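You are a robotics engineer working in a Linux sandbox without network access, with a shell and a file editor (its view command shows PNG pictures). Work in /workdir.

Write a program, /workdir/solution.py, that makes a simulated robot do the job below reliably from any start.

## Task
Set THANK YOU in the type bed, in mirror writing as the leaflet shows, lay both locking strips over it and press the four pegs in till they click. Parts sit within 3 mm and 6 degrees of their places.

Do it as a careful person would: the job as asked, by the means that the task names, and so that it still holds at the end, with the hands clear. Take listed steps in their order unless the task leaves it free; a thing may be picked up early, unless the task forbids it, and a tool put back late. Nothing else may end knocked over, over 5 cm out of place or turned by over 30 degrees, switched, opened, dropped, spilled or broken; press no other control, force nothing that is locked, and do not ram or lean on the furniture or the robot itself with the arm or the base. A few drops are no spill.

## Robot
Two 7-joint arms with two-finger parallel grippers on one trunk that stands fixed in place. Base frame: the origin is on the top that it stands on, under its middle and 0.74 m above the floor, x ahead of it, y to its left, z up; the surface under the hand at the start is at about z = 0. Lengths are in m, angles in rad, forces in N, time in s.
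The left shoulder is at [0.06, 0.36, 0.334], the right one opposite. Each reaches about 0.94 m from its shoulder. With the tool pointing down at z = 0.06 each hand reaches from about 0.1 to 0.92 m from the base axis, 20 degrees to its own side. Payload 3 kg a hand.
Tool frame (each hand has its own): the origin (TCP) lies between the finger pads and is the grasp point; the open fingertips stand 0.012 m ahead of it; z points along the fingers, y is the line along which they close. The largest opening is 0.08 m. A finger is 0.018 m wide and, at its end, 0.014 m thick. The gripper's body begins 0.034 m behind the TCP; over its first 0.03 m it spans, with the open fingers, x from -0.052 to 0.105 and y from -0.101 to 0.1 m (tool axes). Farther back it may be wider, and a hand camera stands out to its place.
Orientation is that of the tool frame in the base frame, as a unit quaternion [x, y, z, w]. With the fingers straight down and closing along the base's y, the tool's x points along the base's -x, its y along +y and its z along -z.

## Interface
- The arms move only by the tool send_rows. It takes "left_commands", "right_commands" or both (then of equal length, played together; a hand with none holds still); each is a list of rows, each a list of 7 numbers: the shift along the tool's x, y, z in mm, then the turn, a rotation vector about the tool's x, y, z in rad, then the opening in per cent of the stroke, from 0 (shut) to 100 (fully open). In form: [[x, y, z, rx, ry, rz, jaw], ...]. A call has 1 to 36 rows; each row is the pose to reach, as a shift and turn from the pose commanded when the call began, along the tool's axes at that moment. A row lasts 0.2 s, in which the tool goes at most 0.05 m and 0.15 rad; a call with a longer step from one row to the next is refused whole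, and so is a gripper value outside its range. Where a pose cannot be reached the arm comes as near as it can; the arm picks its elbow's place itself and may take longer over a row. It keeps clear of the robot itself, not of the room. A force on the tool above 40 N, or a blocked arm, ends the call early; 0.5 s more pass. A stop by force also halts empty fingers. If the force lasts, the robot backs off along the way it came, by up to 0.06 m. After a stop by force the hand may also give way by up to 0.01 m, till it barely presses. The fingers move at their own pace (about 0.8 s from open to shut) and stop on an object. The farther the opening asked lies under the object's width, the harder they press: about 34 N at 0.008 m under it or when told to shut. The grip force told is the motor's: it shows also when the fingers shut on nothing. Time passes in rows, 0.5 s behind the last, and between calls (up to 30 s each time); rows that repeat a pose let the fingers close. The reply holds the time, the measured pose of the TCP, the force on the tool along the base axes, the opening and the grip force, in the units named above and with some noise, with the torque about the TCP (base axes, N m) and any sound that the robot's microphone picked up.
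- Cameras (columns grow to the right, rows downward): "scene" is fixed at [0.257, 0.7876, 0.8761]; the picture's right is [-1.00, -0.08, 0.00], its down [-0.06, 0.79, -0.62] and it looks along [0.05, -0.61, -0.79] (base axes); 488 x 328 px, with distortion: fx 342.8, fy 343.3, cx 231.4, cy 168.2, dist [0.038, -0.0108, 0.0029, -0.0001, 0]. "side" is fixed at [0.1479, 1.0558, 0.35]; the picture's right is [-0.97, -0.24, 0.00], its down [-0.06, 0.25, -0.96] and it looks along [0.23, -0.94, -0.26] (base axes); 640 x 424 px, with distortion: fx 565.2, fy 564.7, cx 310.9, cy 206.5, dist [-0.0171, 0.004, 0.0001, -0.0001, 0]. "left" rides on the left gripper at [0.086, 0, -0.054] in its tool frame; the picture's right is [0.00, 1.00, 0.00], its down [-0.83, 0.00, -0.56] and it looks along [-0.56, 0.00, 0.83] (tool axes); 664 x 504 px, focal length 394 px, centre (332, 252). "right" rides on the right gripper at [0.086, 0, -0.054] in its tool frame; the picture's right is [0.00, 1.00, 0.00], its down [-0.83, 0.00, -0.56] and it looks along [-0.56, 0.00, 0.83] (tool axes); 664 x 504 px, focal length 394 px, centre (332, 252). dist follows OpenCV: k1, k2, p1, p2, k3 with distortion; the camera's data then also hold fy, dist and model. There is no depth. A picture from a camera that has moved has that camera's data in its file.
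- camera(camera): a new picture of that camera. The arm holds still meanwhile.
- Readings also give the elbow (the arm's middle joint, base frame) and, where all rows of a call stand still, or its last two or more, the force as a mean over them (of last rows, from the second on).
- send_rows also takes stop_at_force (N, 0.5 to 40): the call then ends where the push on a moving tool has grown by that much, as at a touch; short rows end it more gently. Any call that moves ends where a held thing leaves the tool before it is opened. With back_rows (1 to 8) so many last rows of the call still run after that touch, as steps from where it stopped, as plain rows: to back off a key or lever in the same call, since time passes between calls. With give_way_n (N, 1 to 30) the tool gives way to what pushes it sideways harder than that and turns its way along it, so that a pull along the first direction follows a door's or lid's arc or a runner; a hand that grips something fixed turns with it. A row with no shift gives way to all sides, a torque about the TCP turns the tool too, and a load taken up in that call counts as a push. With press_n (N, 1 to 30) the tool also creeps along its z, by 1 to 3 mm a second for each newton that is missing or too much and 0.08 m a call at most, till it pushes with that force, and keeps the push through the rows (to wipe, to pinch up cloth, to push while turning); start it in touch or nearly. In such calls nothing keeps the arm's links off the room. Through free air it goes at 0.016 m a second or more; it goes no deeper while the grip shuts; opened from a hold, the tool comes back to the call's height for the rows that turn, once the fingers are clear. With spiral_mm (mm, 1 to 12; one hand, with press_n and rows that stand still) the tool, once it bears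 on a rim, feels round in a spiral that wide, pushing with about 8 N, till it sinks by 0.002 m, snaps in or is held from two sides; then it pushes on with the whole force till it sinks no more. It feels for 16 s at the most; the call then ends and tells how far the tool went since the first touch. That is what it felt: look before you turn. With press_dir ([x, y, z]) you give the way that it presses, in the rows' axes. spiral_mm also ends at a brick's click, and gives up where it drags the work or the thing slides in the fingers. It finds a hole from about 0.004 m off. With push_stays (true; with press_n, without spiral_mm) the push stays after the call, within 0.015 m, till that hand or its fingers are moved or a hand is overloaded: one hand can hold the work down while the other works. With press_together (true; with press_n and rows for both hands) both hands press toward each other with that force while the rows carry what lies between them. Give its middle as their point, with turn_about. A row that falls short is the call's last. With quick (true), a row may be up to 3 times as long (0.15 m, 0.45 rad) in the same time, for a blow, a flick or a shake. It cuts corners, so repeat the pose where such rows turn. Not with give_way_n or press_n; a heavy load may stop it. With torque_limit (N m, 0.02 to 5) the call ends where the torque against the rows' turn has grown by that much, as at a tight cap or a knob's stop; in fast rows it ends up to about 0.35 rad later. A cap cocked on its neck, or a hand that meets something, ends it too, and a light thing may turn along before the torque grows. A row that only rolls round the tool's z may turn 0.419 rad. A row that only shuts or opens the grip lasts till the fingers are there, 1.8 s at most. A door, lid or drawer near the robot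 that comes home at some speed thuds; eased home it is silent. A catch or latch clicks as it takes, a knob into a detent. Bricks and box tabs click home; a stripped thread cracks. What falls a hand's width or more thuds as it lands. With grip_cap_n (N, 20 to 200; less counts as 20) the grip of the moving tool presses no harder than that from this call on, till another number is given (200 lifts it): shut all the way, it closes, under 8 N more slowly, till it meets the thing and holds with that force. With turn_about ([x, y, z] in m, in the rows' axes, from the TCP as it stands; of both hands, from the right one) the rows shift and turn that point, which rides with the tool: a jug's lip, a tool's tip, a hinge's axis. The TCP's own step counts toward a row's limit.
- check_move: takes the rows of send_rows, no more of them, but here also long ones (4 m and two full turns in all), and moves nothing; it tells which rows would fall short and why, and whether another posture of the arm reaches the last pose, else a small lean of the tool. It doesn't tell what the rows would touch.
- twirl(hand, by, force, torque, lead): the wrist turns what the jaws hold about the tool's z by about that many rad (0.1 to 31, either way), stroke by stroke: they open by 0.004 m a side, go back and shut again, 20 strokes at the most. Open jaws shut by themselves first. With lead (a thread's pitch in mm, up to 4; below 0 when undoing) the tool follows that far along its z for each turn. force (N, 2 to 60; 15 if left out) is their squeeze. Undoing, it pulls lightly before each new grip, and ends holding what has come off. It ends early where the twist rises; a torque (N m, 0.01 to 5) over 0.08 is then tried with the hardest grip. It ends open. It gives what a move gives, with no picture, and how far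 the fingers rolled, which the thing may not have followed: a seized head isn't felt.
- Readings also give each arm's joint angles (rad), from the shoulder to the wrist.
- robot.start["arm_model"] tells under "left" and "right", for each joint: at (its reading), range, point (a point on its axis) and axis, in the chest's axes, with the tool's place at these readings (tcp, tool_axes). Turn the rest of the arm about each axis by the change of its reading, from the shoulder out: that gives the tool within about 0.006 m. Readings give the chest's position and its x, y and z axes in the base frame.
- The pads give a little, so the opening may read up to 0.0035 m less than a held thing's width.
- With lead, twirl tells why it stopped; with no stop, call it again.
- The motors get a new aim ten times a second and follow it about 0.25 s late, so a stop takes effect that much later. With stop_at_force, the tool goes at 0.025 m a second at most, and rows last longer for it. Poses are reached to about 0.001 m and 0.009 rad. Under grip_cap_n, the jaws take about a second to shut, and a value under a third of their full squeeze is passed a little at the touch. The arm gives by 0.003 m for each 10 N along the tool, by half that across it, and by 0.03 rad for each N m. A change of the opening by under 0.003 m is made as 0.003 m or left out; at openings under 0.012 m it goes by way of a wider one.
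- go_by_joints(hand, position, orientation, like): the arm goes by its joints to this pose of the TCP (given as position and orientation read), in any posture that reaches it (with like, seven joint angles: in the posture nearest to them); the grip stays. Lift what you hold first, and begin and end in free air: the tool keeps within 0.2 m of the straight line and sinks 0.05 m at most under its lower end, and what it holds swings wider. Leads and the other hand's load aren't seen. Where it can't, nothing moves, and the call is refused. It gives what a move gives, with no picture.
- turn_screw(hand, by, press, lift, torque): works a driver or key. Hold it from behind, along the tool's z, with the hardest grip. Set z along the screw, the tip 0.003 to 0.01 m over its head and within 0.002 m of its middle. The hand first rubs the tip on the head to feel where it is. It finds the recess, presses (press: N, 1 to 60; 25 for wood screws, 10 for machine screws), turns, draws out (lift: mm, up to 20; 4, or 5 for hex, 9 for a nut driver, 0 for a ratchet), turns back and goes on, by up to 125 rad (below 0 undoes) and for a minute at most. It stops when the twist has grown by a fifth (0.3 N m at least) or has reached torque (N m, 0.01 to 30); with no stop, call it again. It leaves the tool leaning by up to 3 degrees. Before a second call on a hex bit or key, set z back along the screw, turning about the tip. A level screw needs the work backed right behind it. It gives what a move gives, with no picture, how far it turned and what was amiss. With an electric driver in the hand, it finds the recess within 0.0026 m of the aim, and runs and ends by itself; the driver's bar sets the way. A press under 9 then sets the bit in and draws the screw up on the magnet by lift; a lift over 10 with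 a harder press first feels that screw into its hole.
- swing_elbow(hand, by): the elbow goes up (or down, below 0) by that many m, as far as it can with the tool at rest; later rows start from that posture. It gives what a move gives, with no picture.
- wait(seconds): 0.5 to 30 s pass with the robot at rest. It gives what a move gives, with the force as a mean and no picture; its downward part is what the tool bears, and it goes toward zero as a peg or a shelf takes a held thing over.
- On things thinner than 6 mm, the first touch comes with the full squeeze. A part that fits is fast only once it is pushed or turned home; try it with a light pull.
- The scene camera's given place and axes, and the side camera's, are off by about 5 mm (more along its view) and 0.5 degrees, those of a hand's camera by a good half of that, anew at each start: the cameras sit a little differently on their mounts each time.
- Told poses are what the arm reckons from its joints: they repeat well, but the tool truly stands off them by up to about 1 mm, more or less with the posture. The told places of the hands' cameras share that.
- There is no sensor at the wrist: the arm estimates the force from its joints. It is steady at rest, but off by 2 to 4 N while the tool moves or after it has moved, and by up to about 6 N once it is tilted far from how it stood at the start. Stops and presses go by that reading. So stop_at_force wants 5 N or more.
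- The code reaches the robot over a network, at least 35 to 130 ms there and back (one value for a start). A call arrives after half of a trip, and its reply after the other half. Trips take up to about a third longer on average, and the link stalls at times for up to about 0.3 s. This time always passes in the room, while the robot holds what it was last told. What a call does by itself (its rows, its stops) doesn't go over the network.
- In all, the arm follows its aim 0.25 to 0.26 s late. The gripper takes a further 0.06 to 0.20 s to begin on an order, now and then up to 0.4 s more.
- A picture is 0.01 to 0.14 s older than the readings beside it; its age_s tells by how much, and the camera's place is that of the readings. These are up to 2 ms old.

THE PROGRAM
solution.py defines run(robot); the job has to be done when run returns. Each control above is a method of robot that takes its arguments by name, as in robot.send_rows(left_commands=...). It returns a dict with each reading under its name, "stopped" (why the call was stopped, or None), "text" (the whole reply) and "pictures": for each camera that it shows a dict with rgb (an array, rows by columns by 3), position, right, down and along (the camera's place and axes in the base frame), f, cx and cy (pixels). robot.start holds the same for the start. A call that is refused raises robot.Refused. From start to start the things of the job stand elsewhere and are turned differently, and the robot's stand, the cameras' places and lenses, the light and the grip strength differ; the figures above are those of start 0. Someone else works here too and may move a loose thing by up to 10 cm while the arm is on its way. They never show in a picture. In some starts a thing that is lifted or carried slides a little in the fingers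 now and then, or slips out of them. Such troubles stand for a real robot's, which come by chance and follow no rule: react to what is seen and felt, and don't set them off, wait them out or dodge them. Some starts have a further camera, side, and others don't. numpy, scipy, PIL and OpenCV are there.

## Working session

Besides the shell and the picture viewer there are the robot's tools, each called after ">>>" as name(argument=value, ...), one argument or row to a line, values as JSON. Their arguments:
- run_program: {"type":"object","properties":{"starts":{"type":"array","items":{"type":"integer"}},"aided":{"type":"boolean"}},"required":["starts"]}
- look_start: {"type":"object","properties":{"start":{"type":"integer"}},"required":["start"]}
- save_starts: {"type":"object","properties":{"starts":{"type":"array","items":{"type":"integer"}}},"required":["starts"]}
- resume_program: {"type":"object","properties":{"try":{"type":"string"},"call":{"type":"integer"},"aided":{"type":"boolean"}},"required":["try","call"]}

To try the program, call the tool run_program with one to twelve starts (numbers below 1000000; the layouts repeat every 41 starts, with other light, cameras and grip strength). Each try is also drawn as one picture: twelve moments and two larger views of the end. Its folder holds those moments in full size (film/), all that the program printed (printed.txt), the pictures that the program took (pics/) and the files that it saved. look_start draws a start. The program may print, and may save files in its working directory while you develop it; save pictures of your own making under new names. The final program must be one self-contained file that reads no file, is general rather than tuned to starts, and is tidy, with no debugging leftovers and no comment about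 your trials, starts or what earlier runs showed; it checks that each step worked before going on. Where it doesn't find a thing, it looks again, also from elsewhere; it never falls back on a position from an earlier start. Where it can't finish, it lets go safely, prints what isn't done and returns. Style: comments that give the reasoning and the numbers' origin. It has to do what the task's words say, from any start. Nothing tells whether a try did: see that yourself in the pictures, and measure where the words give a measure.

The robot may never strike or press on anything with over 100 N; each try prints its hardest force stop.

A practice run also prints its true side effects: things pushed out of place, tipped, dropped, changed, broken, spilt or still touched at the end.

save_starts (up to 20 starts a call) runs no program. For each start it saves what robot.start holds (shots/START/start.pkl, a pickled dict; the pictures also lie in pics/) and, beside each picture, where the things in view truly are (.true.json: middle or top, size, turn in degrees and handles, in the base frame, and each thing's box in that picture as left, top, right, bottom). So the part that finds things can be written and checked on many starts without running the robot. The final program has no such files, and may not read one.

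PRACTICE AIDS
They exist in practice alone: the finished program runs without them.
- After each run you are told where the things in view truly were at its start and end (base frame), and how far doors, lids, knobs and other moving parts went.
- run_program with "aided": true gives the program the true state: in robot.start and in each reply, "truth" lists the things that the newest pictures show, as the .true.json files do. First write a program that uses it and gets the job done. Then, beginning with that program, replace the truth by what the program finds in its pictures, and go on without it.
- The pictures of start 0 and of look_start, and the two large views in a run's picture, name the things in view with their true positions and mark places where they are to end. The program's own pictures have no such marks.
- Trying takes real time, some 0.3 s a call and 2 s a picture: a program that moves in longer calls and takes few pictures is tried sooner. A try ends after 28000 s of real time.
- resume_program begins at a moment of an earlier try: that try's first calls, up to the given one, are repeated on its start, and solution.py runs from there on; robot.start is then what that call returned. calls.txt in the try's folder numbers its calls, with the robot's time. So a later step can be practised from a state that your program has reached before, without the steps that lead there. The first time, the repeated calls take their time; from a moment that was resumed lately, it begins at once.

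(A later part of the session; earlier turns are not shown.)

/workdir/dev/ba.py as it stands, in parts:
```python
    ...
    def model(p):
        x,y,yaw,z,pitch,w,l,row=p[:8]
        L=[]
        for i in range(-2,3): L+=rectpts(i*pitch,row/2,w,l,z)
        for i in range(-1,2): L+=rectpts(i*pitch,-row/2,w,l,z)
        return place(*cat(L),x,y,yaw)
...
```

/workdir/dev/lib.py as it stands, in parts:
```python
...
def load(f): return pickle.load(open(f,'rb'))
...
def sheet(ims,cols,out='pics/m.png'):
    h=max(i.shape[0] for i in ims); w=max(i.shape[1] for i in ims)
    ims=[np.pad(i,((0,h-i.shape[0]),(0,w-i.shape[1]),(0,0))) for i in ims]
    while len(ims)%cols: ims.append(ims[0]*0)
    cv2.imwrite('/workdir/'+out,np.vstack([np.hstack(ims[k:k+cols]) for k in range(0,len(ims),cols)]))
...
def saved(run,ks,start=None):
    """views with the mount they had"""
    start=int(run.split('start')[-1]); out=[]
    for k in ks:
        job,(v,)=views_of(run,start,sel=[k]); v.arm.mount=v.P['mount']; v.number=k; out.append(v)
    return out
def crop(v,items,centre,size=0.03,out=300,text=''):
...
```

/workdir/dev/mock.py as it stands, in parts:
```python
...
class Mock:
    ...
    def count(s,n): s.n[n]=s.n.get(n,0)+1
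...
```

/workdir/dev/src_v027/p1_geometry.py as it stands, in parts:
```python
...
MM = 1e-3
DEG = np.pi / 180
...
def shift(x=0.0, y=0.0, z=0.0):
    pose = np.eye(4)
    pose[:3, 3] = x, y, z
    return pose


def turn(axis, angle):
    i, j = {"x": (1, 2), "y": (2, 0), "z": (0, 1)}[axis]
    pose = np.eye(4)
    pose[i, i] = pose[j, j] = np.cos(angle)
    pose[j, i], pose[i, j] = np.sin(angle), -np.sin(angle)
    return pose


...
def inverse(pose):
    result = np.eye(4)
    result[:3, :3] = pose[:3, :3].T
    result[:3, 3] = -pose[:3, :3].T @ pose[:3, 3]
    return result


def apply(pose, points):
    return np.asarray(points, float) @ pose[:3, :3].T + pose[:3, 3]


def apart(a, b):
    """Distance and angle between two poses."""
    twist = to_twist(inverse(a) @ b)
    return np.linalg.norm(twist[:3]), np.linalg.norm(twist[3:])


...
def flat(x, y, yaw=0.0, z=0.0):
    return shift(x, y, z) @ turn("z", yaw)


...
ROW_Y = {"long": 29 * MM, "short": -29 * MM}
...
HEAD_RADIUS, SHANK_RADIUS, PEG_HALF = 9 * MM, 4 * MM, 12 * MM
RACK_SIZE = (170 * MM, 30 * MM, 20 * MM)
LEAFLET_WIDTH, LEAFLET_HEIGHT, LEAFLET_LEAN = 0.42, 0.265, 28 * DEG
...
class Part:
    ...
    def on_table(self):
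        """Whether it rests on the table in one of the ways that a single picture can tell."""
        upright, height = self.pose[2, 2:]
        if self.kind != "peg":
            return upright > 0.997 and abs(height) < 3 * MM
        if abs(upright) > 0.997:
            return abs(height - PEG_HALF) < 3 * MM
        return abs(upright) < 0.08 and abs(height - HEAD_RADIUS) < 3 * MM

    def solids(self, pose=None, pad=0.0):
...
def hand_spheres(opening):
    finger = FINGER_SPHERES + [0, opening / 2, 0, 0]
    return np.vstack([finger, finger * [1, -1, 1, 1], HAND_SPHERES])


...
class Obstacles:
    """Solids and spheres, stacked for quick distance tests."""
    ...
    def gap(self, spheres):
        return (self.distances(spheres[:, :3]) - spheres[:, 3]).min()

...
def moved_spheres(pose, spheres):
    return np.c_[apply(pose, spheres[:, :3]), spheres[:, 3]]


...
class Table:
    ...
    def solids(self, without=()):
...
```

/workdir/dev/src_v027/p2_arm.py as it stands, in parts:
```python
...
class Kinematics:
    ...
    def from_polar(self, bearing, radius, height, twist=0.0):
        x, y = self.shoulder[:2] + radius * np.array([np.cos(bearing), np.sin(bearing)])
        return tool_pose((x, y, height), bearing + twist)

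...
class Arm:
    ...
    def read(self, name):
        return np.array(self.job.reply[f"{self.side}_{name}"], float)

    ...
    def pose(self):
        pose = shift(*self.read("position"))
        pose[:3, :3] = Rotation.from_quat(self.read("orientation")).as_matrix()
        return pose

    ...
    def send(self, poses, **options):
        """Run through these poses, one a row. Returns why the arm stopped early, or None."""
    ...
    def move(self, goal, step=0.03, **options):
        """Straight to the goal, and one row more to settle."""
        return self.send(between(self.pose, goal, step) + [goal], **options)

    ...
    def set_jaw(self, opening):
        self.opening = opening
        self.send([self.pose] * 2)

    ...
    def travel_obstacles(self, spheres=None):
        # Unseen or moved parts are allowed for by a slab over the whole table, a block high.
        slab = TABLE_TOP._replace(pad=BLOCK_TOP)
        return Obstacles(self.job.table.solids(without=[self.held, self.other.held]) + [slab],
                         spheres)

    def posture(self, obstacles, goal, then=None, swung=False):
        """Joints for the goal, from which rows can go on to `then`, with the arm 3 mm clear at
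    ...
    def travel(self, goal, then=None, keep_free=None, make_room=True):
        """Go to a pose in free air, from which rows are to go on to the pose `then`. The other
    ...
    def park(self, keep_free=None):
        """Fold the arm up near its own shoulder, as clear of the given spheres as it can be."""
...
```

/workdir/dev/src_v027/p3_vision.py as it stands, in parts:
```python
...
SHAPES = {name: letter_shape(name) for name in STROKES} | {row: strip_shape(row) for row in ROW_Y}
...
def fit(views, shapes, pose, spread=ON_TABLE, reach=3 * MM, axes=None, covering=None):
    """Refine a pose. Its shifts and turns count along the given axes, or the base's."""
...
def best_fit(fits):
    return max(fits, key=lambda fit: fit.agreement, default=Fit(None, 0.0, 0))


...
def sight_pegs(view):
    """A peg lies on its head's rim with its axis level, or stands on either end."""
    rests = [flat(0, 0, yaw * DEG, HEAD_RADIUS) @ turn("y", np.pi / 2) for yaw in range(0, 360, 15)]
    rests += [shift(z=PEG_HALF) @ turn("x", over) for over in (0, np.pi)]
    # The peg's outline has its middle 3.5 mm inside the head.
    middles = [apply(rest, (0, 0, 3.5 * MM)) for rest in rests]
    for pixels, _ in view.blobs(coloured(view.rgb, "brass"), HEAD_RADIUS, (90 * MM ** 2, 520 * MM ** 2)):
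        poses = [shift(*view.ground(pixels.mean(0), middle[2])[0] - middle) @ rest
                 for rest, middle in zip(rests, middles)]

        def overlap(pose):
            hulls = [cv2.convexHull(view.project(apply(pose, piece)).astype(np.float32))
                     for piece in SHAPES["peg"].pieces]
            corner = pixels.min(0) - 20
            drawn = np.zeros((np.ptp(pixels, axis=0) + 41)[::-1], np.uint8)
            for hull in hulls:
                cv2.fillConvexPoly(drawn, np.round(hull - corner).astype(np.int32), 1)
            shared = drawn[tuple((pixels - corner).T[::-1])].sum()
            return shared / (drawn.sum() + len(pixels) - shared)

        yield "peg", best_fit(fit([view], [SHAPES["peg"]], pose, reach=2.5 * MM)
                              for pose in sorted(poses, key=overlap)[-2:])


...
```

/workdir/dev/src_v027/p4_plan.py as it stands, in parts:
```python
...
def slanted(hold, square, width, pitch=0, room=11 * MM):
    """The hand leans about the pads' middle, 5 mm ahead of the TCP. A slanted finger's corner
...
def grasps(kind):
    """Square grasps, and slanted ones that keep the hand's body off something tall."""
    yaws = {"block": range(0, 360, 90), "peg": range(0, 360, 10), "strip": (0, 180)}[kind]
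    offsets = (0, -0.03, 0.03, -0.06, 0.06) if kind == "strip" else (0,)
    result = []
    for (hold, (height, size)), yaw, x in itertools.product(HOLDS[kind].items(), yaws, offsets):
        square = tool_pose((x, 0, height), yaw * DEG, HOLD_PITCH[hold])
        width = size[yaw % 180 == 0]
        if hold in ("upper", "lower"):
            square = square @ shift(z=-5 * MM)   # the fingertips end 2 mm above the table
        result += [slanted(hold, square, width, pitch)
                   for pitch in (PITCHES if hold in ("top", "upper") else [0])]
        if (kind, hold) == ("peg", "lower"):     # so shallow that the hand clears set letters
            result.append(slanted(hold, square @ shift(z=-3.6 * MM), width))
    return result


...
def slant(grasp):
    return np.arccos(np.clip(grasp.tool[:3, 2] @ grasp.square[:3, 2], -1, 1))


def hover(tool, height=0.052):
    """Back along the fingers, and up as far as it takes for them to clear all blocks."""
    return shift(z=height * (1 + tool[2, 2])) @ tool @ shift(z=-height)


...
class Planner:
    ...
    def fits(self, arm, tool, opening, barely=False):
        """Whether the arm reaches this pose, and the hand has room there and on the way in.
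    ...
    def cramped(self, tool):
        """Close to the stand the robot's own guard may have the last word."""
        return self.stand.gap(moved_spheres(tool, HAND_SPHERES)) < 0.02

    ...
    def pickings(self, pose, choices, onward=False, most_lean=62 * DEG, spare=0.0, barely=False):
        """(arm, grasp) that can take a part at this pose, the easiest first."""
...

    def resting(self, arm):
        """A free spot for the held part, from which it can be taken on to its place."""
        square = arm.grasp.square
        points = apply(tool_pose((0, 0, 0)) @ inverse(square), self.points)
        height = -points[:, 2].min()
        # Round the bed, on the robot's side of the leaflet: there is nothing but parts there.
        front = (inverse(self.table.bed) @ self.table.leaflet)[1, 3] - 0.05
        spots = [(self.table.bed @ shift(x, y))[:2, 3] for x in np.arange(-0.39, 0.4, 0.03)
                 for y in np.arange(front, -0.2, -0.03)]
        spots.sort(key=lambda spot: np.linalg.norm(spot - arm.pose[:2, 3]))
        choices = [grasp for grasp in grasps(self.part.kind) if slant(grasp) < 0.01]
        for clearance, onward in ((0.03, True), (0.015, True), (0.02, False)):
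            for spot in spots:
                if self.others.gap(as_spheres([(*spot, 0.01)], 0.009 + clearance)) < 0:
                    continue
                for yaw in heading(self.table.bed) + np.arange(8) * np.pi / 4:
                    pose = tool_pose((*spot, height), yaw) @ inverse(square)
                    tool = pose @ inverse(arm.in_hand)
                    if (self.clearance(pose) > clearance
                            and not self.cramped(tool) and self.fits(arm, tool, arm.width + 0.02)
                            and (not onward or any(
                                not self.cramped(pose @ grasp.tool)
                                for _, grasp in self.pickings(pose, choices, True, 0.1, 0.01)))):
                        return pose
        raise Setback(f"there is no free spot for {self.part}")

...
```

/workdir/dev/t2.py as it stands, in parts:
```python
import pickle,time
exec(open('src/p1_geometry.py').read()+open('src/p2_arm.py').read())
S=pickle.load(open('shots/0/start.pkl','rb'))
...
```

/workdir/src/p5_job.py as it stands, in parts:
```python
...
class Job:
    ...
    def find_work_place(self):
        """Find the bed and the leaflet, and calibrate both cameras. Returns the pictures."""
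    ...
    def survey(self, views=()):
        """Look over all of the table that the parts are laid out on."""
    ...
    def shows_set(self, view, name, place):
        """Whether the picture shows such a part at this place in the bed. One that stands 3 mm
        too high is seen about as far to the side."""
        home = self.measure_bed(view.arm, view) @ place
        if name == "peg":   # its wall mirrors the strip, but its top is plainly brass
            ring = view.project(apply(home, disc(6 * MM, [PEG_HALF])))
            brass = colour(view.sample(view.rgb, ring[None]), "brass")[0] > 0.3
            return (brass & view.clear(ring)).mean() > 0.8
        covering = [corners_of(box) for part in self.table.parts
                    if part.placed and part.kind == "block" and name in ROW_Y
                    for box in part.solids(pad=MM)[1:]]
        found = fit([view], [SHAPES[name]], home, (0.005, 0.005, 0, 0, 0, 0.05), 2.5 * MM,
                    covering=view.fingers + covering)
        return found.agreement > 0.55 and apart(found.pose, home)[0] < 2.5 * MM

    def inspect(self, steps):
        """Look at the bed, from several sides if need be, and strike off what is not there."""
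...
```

```bash
cd /workdir; awk '/^#498 bring/,/^#599 bring/' runs/028_start10/log.txt | cut -c1-220 | grep -v " park " | head -60;  awk '/^#665 bring/,/^#731 bring/' runs/028_start5/log.txt | cut -c1-220 | grep -v " park " | head -50
```

```text
#498 bring  peg <[-60. -29.  34.] [-0.  0.  0.]>
  #498 pick  peg<[446.7  78.2   9. ] [-159.6    0.    90. ]> <[-60. -29.  34.] [-0.  0.  0.]>
    #498 picking 
      -> (left, Grasp(upper w18 <[-5.   0.  10.5] [180.   0. -90.]>)) 0.1s
    #504 measure  view80 peg<[446.7  78.2   9. ] [-159.6    0.    90. ]>
    #507 t738.3 send_rows left {'stop_at_force': 10} [438.3  76.   14.6] F [-0.2  1.7  0.7] w28.4  
    #510 grip left peg<[447.8  79.6   9. ] [-160.4    0.    90. ]> Grasp(upper w18 <[-5.   0.  10.5] [180.   0. -90.]>) <[-10.4   0.1   4.4] [179.7  -0.  -89.9]>
      -> True 
    -> left 
  #512 put_down  left <[-60. -29.  34.] [-0.  0.  0.]>
    #512 resting  left
      -> <[445.2  82.5   9. ] [135.1   0.   90. ]> 0.1s
    ODD joints 0.08 stopped (left hand): the held thing left the tool; the commanded pose is now the measured one
    #513 t746.8 go_by_joints left {} [437.6  88.9  65.3] F [-0.9  2.8 -0.1] w0.0  the held thing left the tool; the commanded pose is now the 
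    !! Lost a peg slipped out of the left hand
  #514 search  peg [0.4 0.1 0.1]
    #516 examine  peg view81 [338.6 203.2]
      -> <[419.3 116.2   9. ] [-57.5   0.   90. ]> 
    -> peg<[419.3 116.2   9. ] [-57.5   0.   90. ]> 
  #521 pick  peg<[419.3 116.2   9. ] [-57.5   0.   90. ]> <[-60. -29.  34.] [-0.  0.  0.]>
    #521 picking 
      -> (left, Grasp(lower w8 <[ -5.   0. -11.] [-0.  0. 90.]>)) 0.1s
    #525 measure  view84 peg<[419.3 116.2   9. ] [-57.5   0.   90. ]>
      fit (view84) brass moved [-0.2  0.6  0. ] [-10.6  -0.    0. ] 0.55 53
    #528 t765.7 send_rows left {'stop_at_force': 10} [411.7 125.2  15.1] F [-3.1  0.9 -1.1] w19.0  
    #531 grip left peg<[419.1 116.8   9. ] [-46.9   0.   90. ]> Grasp(lower w8 <[ -5.   0. -11.] [-0.  0. 90.]>) <[-10.9  -0.9   4.9] [ -0.   -0.1 -90. ]>
      -> True 
    #533 t771.6 send_rows left {} [412.2 125.5  66.6] F [-0.1  0.4 -0.5] w0.0  the held thing left the tool; the commanded pose is now the 
    !! Lost a peg slipped out of the left hand
  #534 search  peg [0.4 0.1 0.1]
    #536 examine  peg view85 [340.6 236. ]
      -> <[413.1 138.4   9. ] [-79.9   0.   90. ]> 
    -> peg<[413.1 138.4   9. ] [-79.9   0.   90. ]> 
  #540 pick  peg<[413.1 138.4   9. ] [-79.9   0.   90. ]> <[-60. -29.  34.] [-0.  0.  0.]>
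    #540 picking 
      -> (left, Grasp(lower w8 <[ -5.   0. -11.] [-0.  0. 90.]>)) 0.1s
    #544 measure  view88 peg<[413.1 138.4   9. ] [-79.9   0.   90. ]>
      fit (view88) brass moved [ 0.2 -0.5  0. ] [-7.4  0.   0. ] 0.58 53
    #547 t789.0 send_rows left {'stop_at_force': 10} [410.2 148.5  14.6] F [ 0.4  0.8 -0.4] w19.0  
    #550 grip left peg<[413.3 137.9   9. ] [-72.5   0.   90. ]> Grasp(lower w8 <[ -5.   0. -11.] [-0.  0. 90.]>) <[-11.  -0.   5.] [ -0.1  -0.  -89.8]>
      -> True 
    #552 t794.6 send_rows left {} [409.5 148.3  66.7] F [-0.4  0.6  1. ] w0.0  the held thing left the tool; the commanded pose is now the 
    !! Lost a peg slipped out of the left hand
  #553 search  peg [0.4 0.1 0.1]
    #555 examine  peg view89 [335.3 212.3]
      -> <[397.6 169.2   9. ] [-106.5    0.    90. ]> 
    -> peg<[397.6 169.2   9. ] [-106.5    0.    90. ]> 
  #559 pick  peg<[397.6 169.2   9. ] [-106.5    0.    90. ]> <[-60. -29.  34.] [-0.  0.  0.]>
    #559 picking 
      -> (left, Grasp(lower w8 <[ -5.   0. -11.] [-0.  0. 90.]>)) 0.1s
    #563 measure  view92 peg<[397.6 169.2   9. ] [-106.5    0.    90. ]>
    #566 t811.2 send_rows left {'stop_at_force': 10} [400.9 179.8  15.2] F [ 0.   0.8 -1. ] w19.0  
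    #569 grip left peg<[397.7 168.9   9. ] [-106.7    0.    90. ]> Grasp(lower w8 <[ -5.   0. -11.] [-0.  0. 90.]>) <[-10.7  -0.1   4.9] [  0.1   0.  -89.8]>
      -> True 
    -> left 
  #571 hand_over  left <[-60. -29.  34.] [-0.  0.  0.]>
    #571 meeting  left
      -> (<[420.   0. 110.] [-90.   0. 135.]>, Grasp(top w18 <[ 0.   0.  14.5] [ 180.    0. -180.]>)) 0.0s
    ODD joints 0.19 None
    #575 t826.3 go_by_joints right {} [420.7 -68.2 169.4] F [-2.1 -0.8 -0.4] w18.8  
#665 bring  long <[ 0. 29. 26.] [-0.  0.  0.]>
  #665 pick  long<[473.  485.2   0. ] [175.3   0.    0. ]> <[ 0. 29. 26.] [-0.  0.  0.]>
    #665 picking 
      -> (left, Grasp(top w38 <[ 0.  0. 14.] [ 180.    0. -180.]>)) 0.0s
    #669 measure  view129 long<[473.  485.2   0. ] [175.3   0.    0. ]>
    #672 t1068.1 send_rows left {'stop_at_force': 10} [473.  485.2  15.3] F [1.8 2.  2.9] w49.3  
    #674 grip left long<[473.  484.9   0. ] [175.3   0.    0. ]> Grasp(top w38 <[ 0.  0. 14.] [ 180.    0. -180.]>) <[-0.1 -0.2 14.2] [179.7   0.1 180. ]>
      -> True 
    -> left 
  #676 set_part  left <[ 0. 29. 26.] [180.   0.   0.]>
       best best Fit(<[340.1  99.6  59.7] [89.7  0.1  0.3]> 0.86 366)
       in hand view130 ok off grasp [ 0.   0.8  5.   0.  -0.2  0.1]
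    #681 t1078.1 send_rows left {'stop_at_force': 8} [338.  100.   72.6] F [0.4 2.4 0.9] w36.7  
       best best Fit(<[338.3  99.6  53.9] [89.8 -0.2 -0.1]> 0.84 364)
       in hand view131 ok off grasp [-0.5  0.2  4.7  0.  -0.3  0.1]
    fit (view131) dark moved [-0.2 -0.1  0. ] [-0. -0.  0.] 0.84 43
    #686 t1086.8 send_rows left {'stop_at_force': 7} [338.7  99.2  44.9] F [ 1.4 -0.8  5.1] w36.7  
    #689 shows_set  view132 long <[ 0. 29. 26.] [180.   0.   0.]>
      fit (view132) dark moved [-0.2  0.1  0. ] [-0. -0.  0.] 0.80 40
      fit (view132) green moved [-0.3 -2.8  0. ] [-0.  -0.  -0.1] 0.92 158
      -> False 
    !! Lost the long strip did not stay in its place
  #689 search  long [0.3 0.1 0. ]
    #691 examine  long view133 [334.3 244.3]
      search_pose (133, 134, 135, 136, 137) long [334.3 244.3] Fit(<[338.9  99.2  26.5] [89.7 -0.5  0. ]> 0.66 1942) 9.3s
      -> <[338.9  99.2  26.5] [89.7 -0.5  0. ]> 
    -> long<[338.9  99.2  26.5] [89.7 -0.5  0. ]> 
  #704 pick  long<[338.9  99.2  26.5] [89.7 -0.5  0. ]> <[ 0. 29. 26.] [-0.  0.  0.]>
    #704 picking 
      -> (left, Grasp(top w38 <[ 0.  0. 14.] [ 180.    0. -180.]>)) 0.0s
      #705 CPU 10
    #711 measure  view139 long<[338.9  99.2  26.5] [89.7 -0.5  0. ]>
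    #714 t1134.1 send_rows left {'stop_at_force': 10} [338.5  99.4  40.7] F [0.7 0.7 2.4] w48.6  
    #717 grip left long<[338.9  99.2  26.5] [89.7 -0.5  0. ]> Grasp(top w38 <[ 0.  0. 14.] [ 180.    0. -180.]>) <[ 0.5 -0.3 14.2] [179.6   0.  179.8]>
      -> True 
    -> left 
  #719 set_part  left <[ 0. 29. 26.] [180.   0.   0.]>
       best best Fit(<[339.2  98.7  64.3] [90.2  0.5  0.1]> 0.83 355)
       in hand view140 ok off grasp [-0.6  0.2  0.2  0.3  0.  -0.2]
    #723 t1142.4 send_rows left {'stop_at_force': 8} [338.2  99.9  68.3] F [0.3 0.7 1.2] w36.7  
       best best Fit(<[338.5  99.4  54.2] [89.6 -0.   0.1]> 0.86 357)
       in hand view141 ok off grasp [-0.5  0.3  0.1  0.5  0.  -0.3]
    fit (view141) dark moved [-0.3 -0.2  0. ] [-0. -0.  0.] 0.81 42
    #728 t1150.4 send_rows left {'stop_at_force': 7} [338.5 100.5  40.5] F [0.3 0.  1.9] w36.7  the force on the tool changed by as much as was asked; the c
    #731 shows_set  view142 long <[ 0. 29. 26.] [180.   0.   0.]>
      fit (view142) dark moved [-0.2 -0.3  0. ] [-0. -0.  0.] 0.83 42
      fit (view142) green moved [-0.3  0.3  0. ] [-0.  -0.  -0.2] 0.94 156
      -> True 
    -> True 
#731 bring  short <[  0. -29.  26.] [-0.  0.  0.]>
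```

```bash
cd /workdir; sed -n 30,60p dev/lib.py; cat > /tmp/a.py <<'E'
exec(open('dev/lib.py').read())
ims=[np.ascontiguousarray(load(f)['rgb'][...,::-1]) for f in ['runs/028_start5/v132.pkl','runs/028_start5/v142.pkl','runs/028_start10/v084.pkl','runs/028_start10/v088.pkl']]
sheet(ims,2)
E
python /tmp/a.py
```

```text
def short(n): return n[7].upper() if 'block' in n else n.split()[0] if 'strip' in n else 'peg' if 'peg' in n else n
def prepared(run,s):
    job,V=views_of(run,s)
    job.table.bed=bed=best_fit(find_bed(v) for v in V[:4]).pose; ag=[]
    for arm in job.arms:
        vs=[v for v in V if v.arm is arm and v.clear(v.project(bed[:3,3])) and v.distance(bed[:3,3])>0.2]
        if vs: c=fit_mount(arm,vs,bed); ag.append((len(vs),round(float(c.agreement),2))); arm.bed=c.pose
    job.table.leaflet=find_leaflet(V[:2],bed).pose
    return job,V,ag
def compare(v,S):
    """rows: name, status, errors"""
    out=[]; used=set()
    for t in v.P['truth']:
        n=short(t['name'])
        if n not in SHAPES: continue
        c=np.array(t['centre']); top=c+[0,0,0.018*(n in STROKES)]
        mid=lambda s:apply(s.pose,[0,0,0])[:2]
        near=[k for k,s in enumerate(S) if np.linalg.norm(mid(s)-c[:2])<0.015]
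        if not near:
            L=t['size'][0]/2 if n in ROW_Y else 0.012; a=t['yaw']*DEG
            pts=[top+L*np.array([np.cos(a),np.sin(a),0])*k+0.013*j*np.array([-np.sin(a),np.cos(a),0]) for k in(-1,0,1) for j in(-1,1)]
            if v.clear(v.project(pts)).all(): out.append((n,'MISS',round(v.distance(c),2),0,0,0,c))
            continue
        s=S[near[0]]; used.add(near[0])
        if n=='peg': z=s.pose[:3,2]; dy=wrap(2*(np.arctan2(z[1],z[0])-t['yaw']*DEG))/2
        else:
            dy=wrap(heading(s.pose)-t['yaw']*DEG)
            if n in HALF_TURN_ALIKE: dy=wrap(2*dy)/2
        out.append((n,'ok' if s.name==n else 'WRONG '+s.name,round(s.distance,2),round(float(s.agreement),2),round(float(np.linalg.norm(mid(s)-c[:2])*1000),1),round(float(dy/DEG),1),c))
    for k,s in enumerate(S):
        if k not in used: out.append((s.name,'FALSE',round(s.distance,2),round(float(s.agreement),2),0,0,s.pose[:3,3]))
```

View /workdir/pics/m.png

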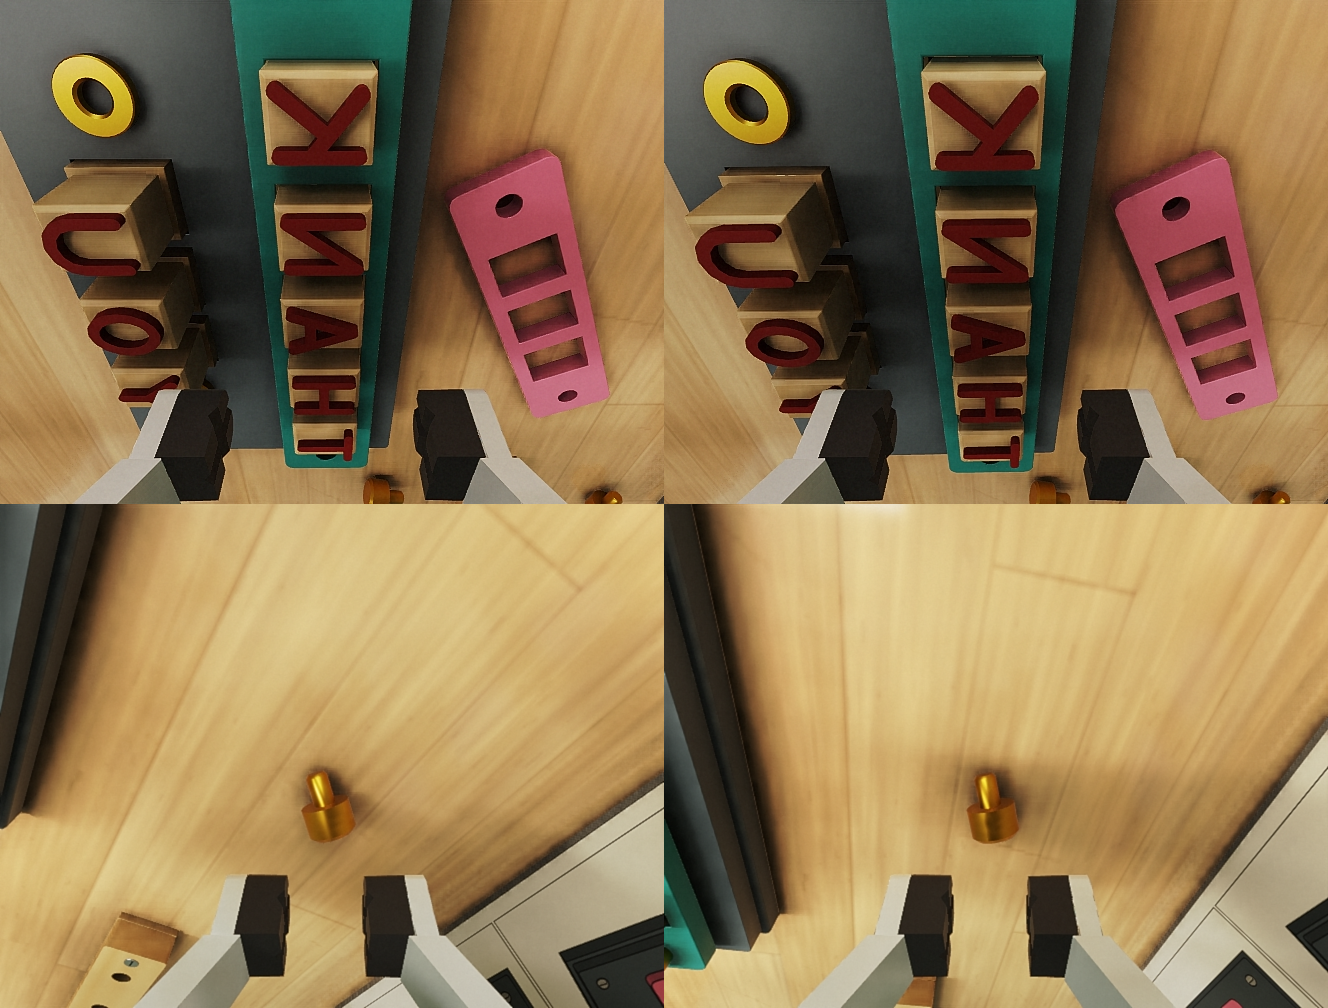

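```bash
cd /workdir; sed -n 60,100p dev/lib.py; cat > /tmp/a.py <<'E'
exec(open('dev/lib.py').read())
ims=[]
for k,xy,yaw in ((84,(419.3,116.2),-57.5),(88,(413.1,138.4),-79.9),(92,(397.6,169.2),-106.5)):
    v,=saved('runs/028_start10',[k])
    p=flat(xy[0]*MM,xy[1]*MM,yaw*DEG,0.009)@turn('x',0)@turn('y',np.pi/2)
    p=shift(xy[0]*MM,xy[1]*MM,0.009); p[:3,:3]=Rotation.from_euler('ZXY',[yaw,0,90],degrees=True).as_matrix()
    a=fit([v],[SHAPES['peg']],p,reach=4*MM)
    b=best_fit(fit([v],[SHAPES['peg']],p@turn('y',t),(0.005,0.005,0.001,0.2,0.2,0.2),reach=3*MM) for t in (-0.4,0,0.4))
    print(k,a.agreement,b.agreement,b.pose[:3,3],np.degrees(np.arcsin(b.pose[2,2])))
    ims+=[crop(v,[],p[:3,3],0.025,320,'raw'),crop(v,[([SHAPES['peg']],a.pose)],p[:3,3],0.025,320,f'level {a.agreement:.2f}'),crop(v,[([SHAPES['peg']],b.pose)],p[:3,3],0.025,320,f'free {b.agreement:.2f}')]
sheet(ims,3)
E
python /tmp/a.py
```

```text
        if k not in used: out.append((s.name,'FALSE',round(s.distance,2),round(float(s.agreement),2),0,0,s.pose[:3,3]))
    return out
def saved(run,ks,start=None):
    """views with the mount they had"""
    start=int(run.split('start')[-1]); out=[]
    for k in ks:
        job,(v,)=views_of(run,start,sel=[k]); v.arm.mount=v.P['mount']; v.number=k; out.append(v)
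    return out
def crop(v,items,centre,size=0.03,out=300,text=''):
    c=v.project(centre); r=size*v.focal/v.distance(centre); sc=out/(2*r)
    M=np.array([[sc,0,-(c[0]-r)*sc],[0,sc,-(c[1]-r)*sc]])
    im=cv2.warpAffine(np.ascontiguousarray(v.P['rgb'][...,::-1]),M,(out,out),flags=cv2.INTER_CUBIC)
    h=cv2.warpAffine(v.hidden.astype(np.uint8),M,(out,out),flags=0)
    cv2.drawContours(im,cv2.findContours(h,cv2.RETR_LIST,cv2.CHAIN_APPROX_NONE)[0],-1,(255,255,0),1)
    for shapes,pose in items:
        loc=inverse(v.pose)@pose
        for sh in shapes:
            p,n,e,f=find_edges(v,sh,loc,2,v.hidden)
            u=v.pixels(apply(loc,p)); miss=abs(((u-e)*n).sum(1))
            for a,m,ff in zip(u@M[:,:2].T+M[:,2],miss,f): cv2.circle(im,tuple(np.round(a).astype(int)),1,(255,0,0) if ff and m<max(1,0.35e-3*v.focal/v.distance(centre)) else (0,255,255),-1)
    cv2.putText(im,text,(3,14),0,0.5,(255,255,255),1)
    return im
def restored(run,call,view):
    """job with the state of that call and the readings of that view"""
    job,(v,)=views_of(run,int(run.split('start')[-1]),sel=[view]); S=load(f'{run}/state{call}.pkl')
    T = job.table; T.bed, T.leaflet, T.rack = S['bed'], S['leaflet'], S['rack']
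    for n, pose, d, pl in S['parts']: T.parts.append(Part(n, pose, d)); T.parts[-1].placed = pl
    for a, (a.mount, a.bed, h, g, a.in_hand, a.opening) in zip(job.arms, S['arms']):
        a.held = None if h is None else T.parts[h]; a.grasp = g and Grasp(*g)
    return job,v
def tags(run):
    return [(int(f[-7:-4]),P['tag'],P['cam'],P['read']['time_s']) for f in sorted(glob.glob(run+'/v*.pkl')) for P in [load(f)]]
84 0.5471698113207547 0.8666666666666667 [0.419 0.116 0.008] 25.231636084771715
88 0.5849056603773585 0.8166666666666667 [0.413 0.137 0.008] 24.85737943048317
92 0.9433962264150944 0.9622641509433962 [0.398 0.169 0.009] 0.42547611161440196
```

View /workdir/pics/m.png

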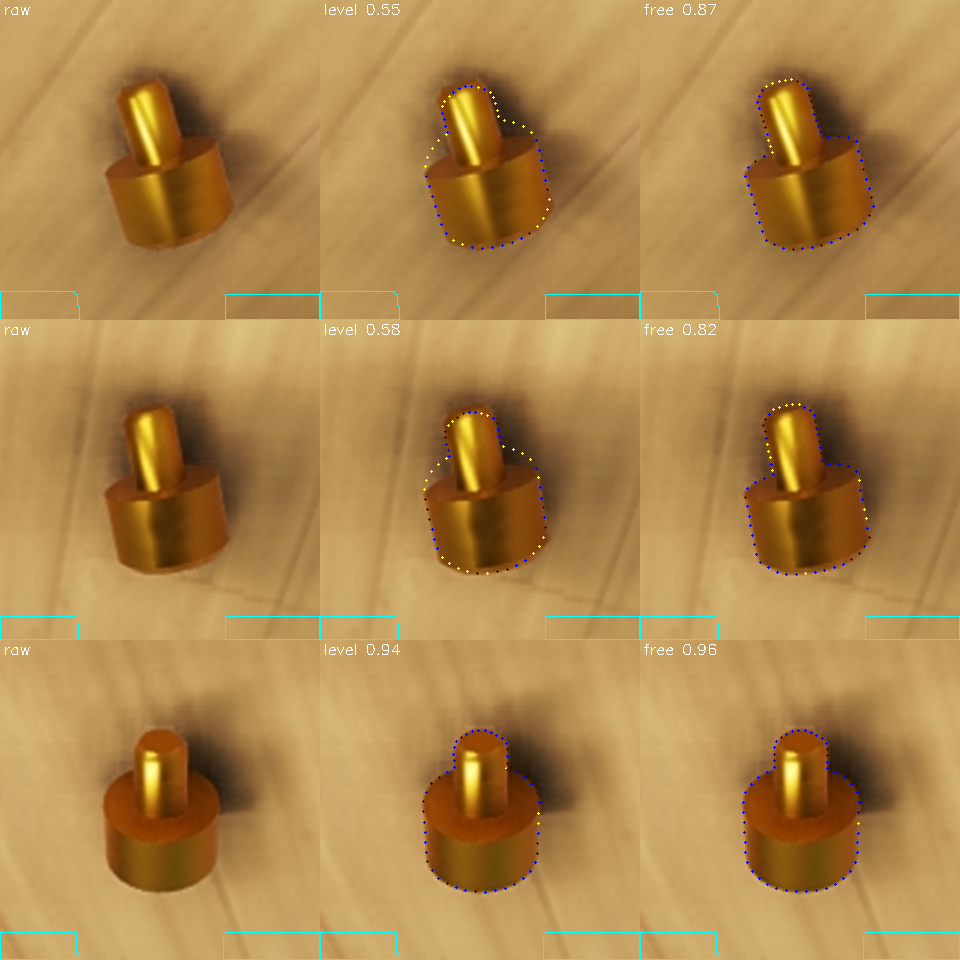

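```bash
cd /workdir; python - <<'E'
def sub(p,*pairs):
    s=open(p).read()
    for a,b in pairs:
        assert s.count(a)==1,(p,a,s.count(a)); s=s.replace(a,b)
    open(p,'w').write(s)
open('dev/sub.py','w').write('''def sub(p,*pairs):
    p=__import__('glob').glob('/workdir/src/'+p+'*')[0]; s=open(p).read()
    for a,b in pairs:
        assert s.count(a)==1,(p,a,s.count(a)); s=s.replace(a,b)
    open(p,'w').write(s)
''')
sub('src/p1_geometry.py',
('''        return abs(upright) < 0.08 and abs(height - HEAD_RADIUS) < 3 * MM
''','''        return -0.08 < upright < np.sin(PEG_SLOPE) + 0.08 and abs(height - HEAD_RADIUS) < 3 * MM
'''),
('''RACK_SIZE = (''','''PEG_SLOPE = 25 * DEG   # of a peg that rests on its head's rim and its shank's tip
RACK_SIZE = ('''))
sub('src/p3_vision.py',
('''    """A peg lies on its head's rim with its axis level, or stands on either end."""
    rests = [flat(0, 0, yaw * DEG, HEAD_RADIUS) @ turn("y", np.pi / 2) for yaw in range(0, 360, 15)]
''','''    """A peg lies on its head, level or sloping down to its tip, or it stands on either end."""
    rests = [flat(0, 0, yaw * DEG, HEAD_RADIUS * np.cos(slope)) @ turn("y", np.pi / 2 - slope)
             for yaw in range(0, 360, 15) for slope in (0, PEG_SLOPE)]
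'''),
('''        yield "peg", best_fit(fit([view], [SHAPES["peg"]], pose, reach=2.5 * MM)
                              for pose in sorted(poses, key=overlap)[-2:])
''','''        # From straight above the two ways of lying look much alike; level is the likelier one.
        poses.sort(key=overlap, reverse=True)
        sloping = [0.1 < pose[2, 2] < 0.9 for pose in poses]
        level, sloped = (best_fit(
            fit([view], [SHAPES["peg"]], pose, reach=2.5 * MM)
            for pose in [pose for pose, slopes in zip(poses, sloping) if slopes == wanted][:2])
            for wanted in (False, True))
        yield "peg", sloped if sloped.agreement > level.agreement + 0.1 else level
'''))
sub('src/p4_plan.py',
('''        result += [slanted(hold, square, width, pitch)
                   for pitch in (PITCHES if hold in ("top", "upper") else [0])]
''','''        # Leaning further than 15 degrees over a lying block, the pads would catch its wider foot.
        result += [slanted(hold, square, width, pitch)
                   for pitch in (PITCHES if hold in ("top", "upper") else [0])
                   if pitch <= 15 or (kind, hold) != ("block", "upper")]
'''),
('''        choices = [grasp for grasp in grasps(self.part.kind) if slant(grasp) < 0.01]
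        for clearance, onward in ((0.03, True), (0.015, True), (0.02, False)):
''','''        for clearance, wobble in ((0.03, 0.17), (0.015, 0.17), (0.015, 0), (0.02, None)):
'''),
('''                            and (not onward or any(
                                not self.cramped(pose @ grasp.tool)
                                for _, grasp in self.pickings(pose, choices, True, 0.1, 0.01)))):
                        return pose
''','''                            and (wobble is None or self.goes_on_from(pose, wobble))):
                        return pose
'''),
('''    def resting(self, arm):
''','''    def goes_on_from(self, pose, wobble):
        """Whether the part can be taken on toward its place from this pose, even if it settles
        differently by this angle. A toppled block tilts by 6 degrees when it is let go."""
        choices = [grasp for grasp in grasps(self.part.kind) if slant(grasp) < 0.01]
        return any(not self.cramped(pose @ grasp.tool)
                   and all(self.fits(arm, shift(z=0.01) @ pose @ grasp.tool @ turn(axis, angle), grasp.opening)
                           for axis in "xyz" for angle in {-wobble, wobble})
                   for arm, grasp in self.pickings(pose, choices, True, 0.2, 0.01))

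    def resting(self, arm):
'''))
sub('src/p5_job.py',
('''        too high is seen about as far to the side."""
''','''        too high is seen about as far to the side. A strip's ends may show too little to fix it
        lengthwise, but its windows do that."""
'''),
('''        found = fit([view], [SHAPES[name]], home, (0.005, 0.005, 0, 0, 0, 0.05), 2.5 * MM,
                    covering=view.fingers + covering)
        return found.agreement > 0.55 and apart(found.pose, home)[0] < 2.5 * MM
''','''        found = fit([view], [SHAPES[name]], home, (0.005, 0.005, 0, 0, 0, 0.05), 2.5 * MM,
                    covering=view.fingers + covering)
        along, across, _ = apply(inverse(home), found.pose[:3, 3])
        return found.agreement > 0.55 and np.hypot(along / (2 if name in ROW_Y else 1), across) < 2.5 * MM
'''))
E
cat > dev/tail_probe.py <<'E'
def run(robot):
    job = Job(robot); job.survey(job.find_work_place())
    ob = Obstacles(job.table.solids())
    for arm in job.arms:
        arm.set_jaw(0.0)
        for radius in (0.34, 0.45, 0.55, 0.65):
            for b in range(-60, 70, 5):
                tool = arm.model.from_polar(b * DEG, radius, 0.016)
                if 0.1 < tool[0, 3] < 0.45 and ob.gap(moved_spheres(tool, hand_spheres(0.02))) > 0.012 and arm.posture(arm.travel_obstacles(), hover(tool), tool) is not None: break
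            else: continue
            try: arm.travel(hover(tool), tool)
            except Setback: continue
            out = tool[:2, 3] - arm.model.shoulder[:2]; out /= np.linalg.norm(out); side = np.array([-out[1], out[0]])
            for k in (0, 0.25, 0.5):
                arm.move(tool); arm.move(shift(z=-0.0035) @ tool, step=1.5 * MM); arm.send([arm.pose] * 3)
                p0, f0 = arm.pose[:3, 3], arm.read('contact_force')
                d = np.r_[-k * out, -1]; d /= np.linalg.norm(d)
                arm.send([arm.pose] * 7, press_n=25, press_dir=(d @ arm.pose[:3, :3]).tolist())
                dp, df = (arm.pose[:3, 3] - p0) / MM, arm.read('contact_force') - f0
                print(arm.side, radius, b, k, 'move out/side/up', np.round([dp[:2] @ out, dp[:2] @ side, dp[2]], 1), 'F', np.round([df[:2] @ out, df[:2] @ side, df[2]], 1))
            arm.move(hover(tool))
        arm.park()
E
python dev/build.py dev/tail_probe.py
```

```text
(no output)
```

>>> run_program(
  starts=[10],
  aided=true,
)

```text
start 10: the program ran to its end; ended at 310 s after 198 calls; force stops 0; side effects: none; picture: runs/029_start10/film.png
truly, at the start (base frame, m): letter t block middle [0.147, 0.163, 0.019], turned 133.0 degrees; letter h block middle [0.164, 0.028, 0.019], turned -15.0 degrees; letter a block middle [0.405, 0.236, 0.019], turned -23.0 degrees; letter n block middle [0.14, -0.169, 0.019], turned -79.0 degrees; letter k block middle [0.328, 0.319, 0.019], turned 179.0 degrees; long locking strip middle [0.301, 0.519, 0.004], turned -5.0 degrees; letter y block middle [0.302, -0.029, 0.019], turned 105.0 degrees; letter o block middle [0.156, 0.083, 0.019], turned 160.0 degrees; letter u block middle [0.428, 0.028, 0.019],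 turned 71.0 degrees; short locking strip middle [0.419, 0.17, 0.004], turned -2.0 degrees; locking peg middle [0.358, -0.204, 0.009], turned 25.0 degrees; locking peg middle [0.337, -0.086, 0.009], turned -166.0 degrees; locking peg middle [0.447, 0.079, 0.009], turned 20.0 degrees; locking peg middle [0.089, 0.013, 0.009], turned 43.0 degrees; leaflet middle [0.614, 0.15, 0.133], turned -90.0 degrees; letter e block middle [0.235, 0.46, 0.019], turned -75.0 degrees
truly, at the end (base frame, m): letter t block middle [0.147, 0.163, 0.019], turned 133.0 degrees; letter h block middle [0.164, 0.028, 0.019], turned -15.0 degrees; letter a block middle [0.405, 0.236, 0.019], turned -23.0 degrees; letter n block middle [0.14, -0.169, 0.019], turned -79.0 degrees; letter k block middle [0.328, 0.319, 0.019], turned 179.0 degrees; long locking strip middle [0.301, 0.519, 0.004], turned -5.0 degrees; letter y block middle [0.302, -0.029, 0.019], turned 105.0 degrees; letter o block middle [0.156, 0.083, 0.019], turned 160.0 degrees; letter u block middle [0.428, 0.028, 0.019], turned 71.0 degrees; short locking strip middle [0.419, 0.17, 0.004], turned -2.0 degrees; locking peg middle [0.358, -0.204, 0.009], turned 25.0 degrees; locking peg middle [0.337, -0.086, 0.009], turned -166.0 degrees; locking peg middle [0.447, 0.079, 0.009], turned 20.0 degrees; locking peg middle [0.089, 0.013, 0.009], turned 43.0 degrees; letter e block middle [0.235, 0.46, 0.019], turned -75.0 degrees
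left 0.34 0 0 move out/side/up [ 0.1  0.  -0.2] F [-6.5  0.4 24.4]
left 0.34 0 0.25 move out/side/up [0. 0. 0.] F [-1.  -0.2 13.9]
left 0.34 0 0.5 move out/side/up [-0.1  0.   0. ] F [ 2.  -0.2 10.5]
left 0.45 -45 0 move out/side/up [ 0.1 -0.  -0.1] F [-9.3 -0.4 24.6]
left 0.45 -45 0.25 move out/side/up [0. 0. 0.] F [-1.1  0.  12.7]
left 0.45 -45 0.5 move out/side/up [0. 0. 0.] F [ 2.6 -0.1 11.2]
left 0.55 45 0 move out/side/up [ 0.1  0.1 -0.5] F [-11.    0.1  22.8]
left 0.55 45 0.25 move out/side/up [0. 0. 0.] F [-1.1 -0.1 10.1]
left 0.55 45 0.5 move out/side/up [0. 0. 0.] F [ 3.5 -0.4  8.3]
left 0.65 55 0 move out/side/up [ 0.6 -0.4 -0.9] F [-14.1  -0.2  25. ]
left 0.65 55 0.25 move out/side/up [0. 0. 0.] F [-0.8  0.4 11.9]
left 0.65 55 0.5 move out/side/up [0. 0. 0.] F [ 2.9 -0.4  6.7]
right 0.34 -60 0 move out/side/up [ -0.2   0.4 -38.1] F [-0.2  0.3 -0.3]
right 0.34 -60 0.25 move out/side/up [ -9.2  -0.3 -35.7] F [-0.2  2.1 -0.5]
right 0.34 -60 0.5 move out/side/up [-18.6  -0.1 -36.5] F [0.6 0.9 1.3]
right 0.45 -60 0 move out/side/up [  0.1   0.4 -39.4] F [-0.9  0.6  1.3]
right 0.45 -60 0.25 move out/side/up [ -9.9  -0.1 -40.3] F [-2.4 -0.6 -1.3]
right 0.45 -60 0.5 move out/side/up [-18.7  -0.3 -37.1] F [-0.2 -2.2  0.3]
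right 0.55 -60 0 move out/side/up [  0.5   0.1 -42.4] F [1.  0.3 1.9]
right 0.55 -60 0.25 move out/side/up [ -9.9  -0.  -40.5] F [ 1.6 -0.5 -0.2]
right 0.55 -60 0.5 move out/side/up [-18.6  -0.  -37.6] F [0.  0.1 1.4]
right 0.65 -60 0 move out/side/up [  0.4  -0.3 -42.1] F [-0.8  1.4 -0.4]
right 0.65 -60 0.25 move out/side/up [ -9.7   0.8 -41.5] F [-0.9  4.2 -0.1]
right 0.65 -60 0.5 move out/side/up [-18.5   0.4 -37.7] F [ 0.3 -1.5  0.1]
```

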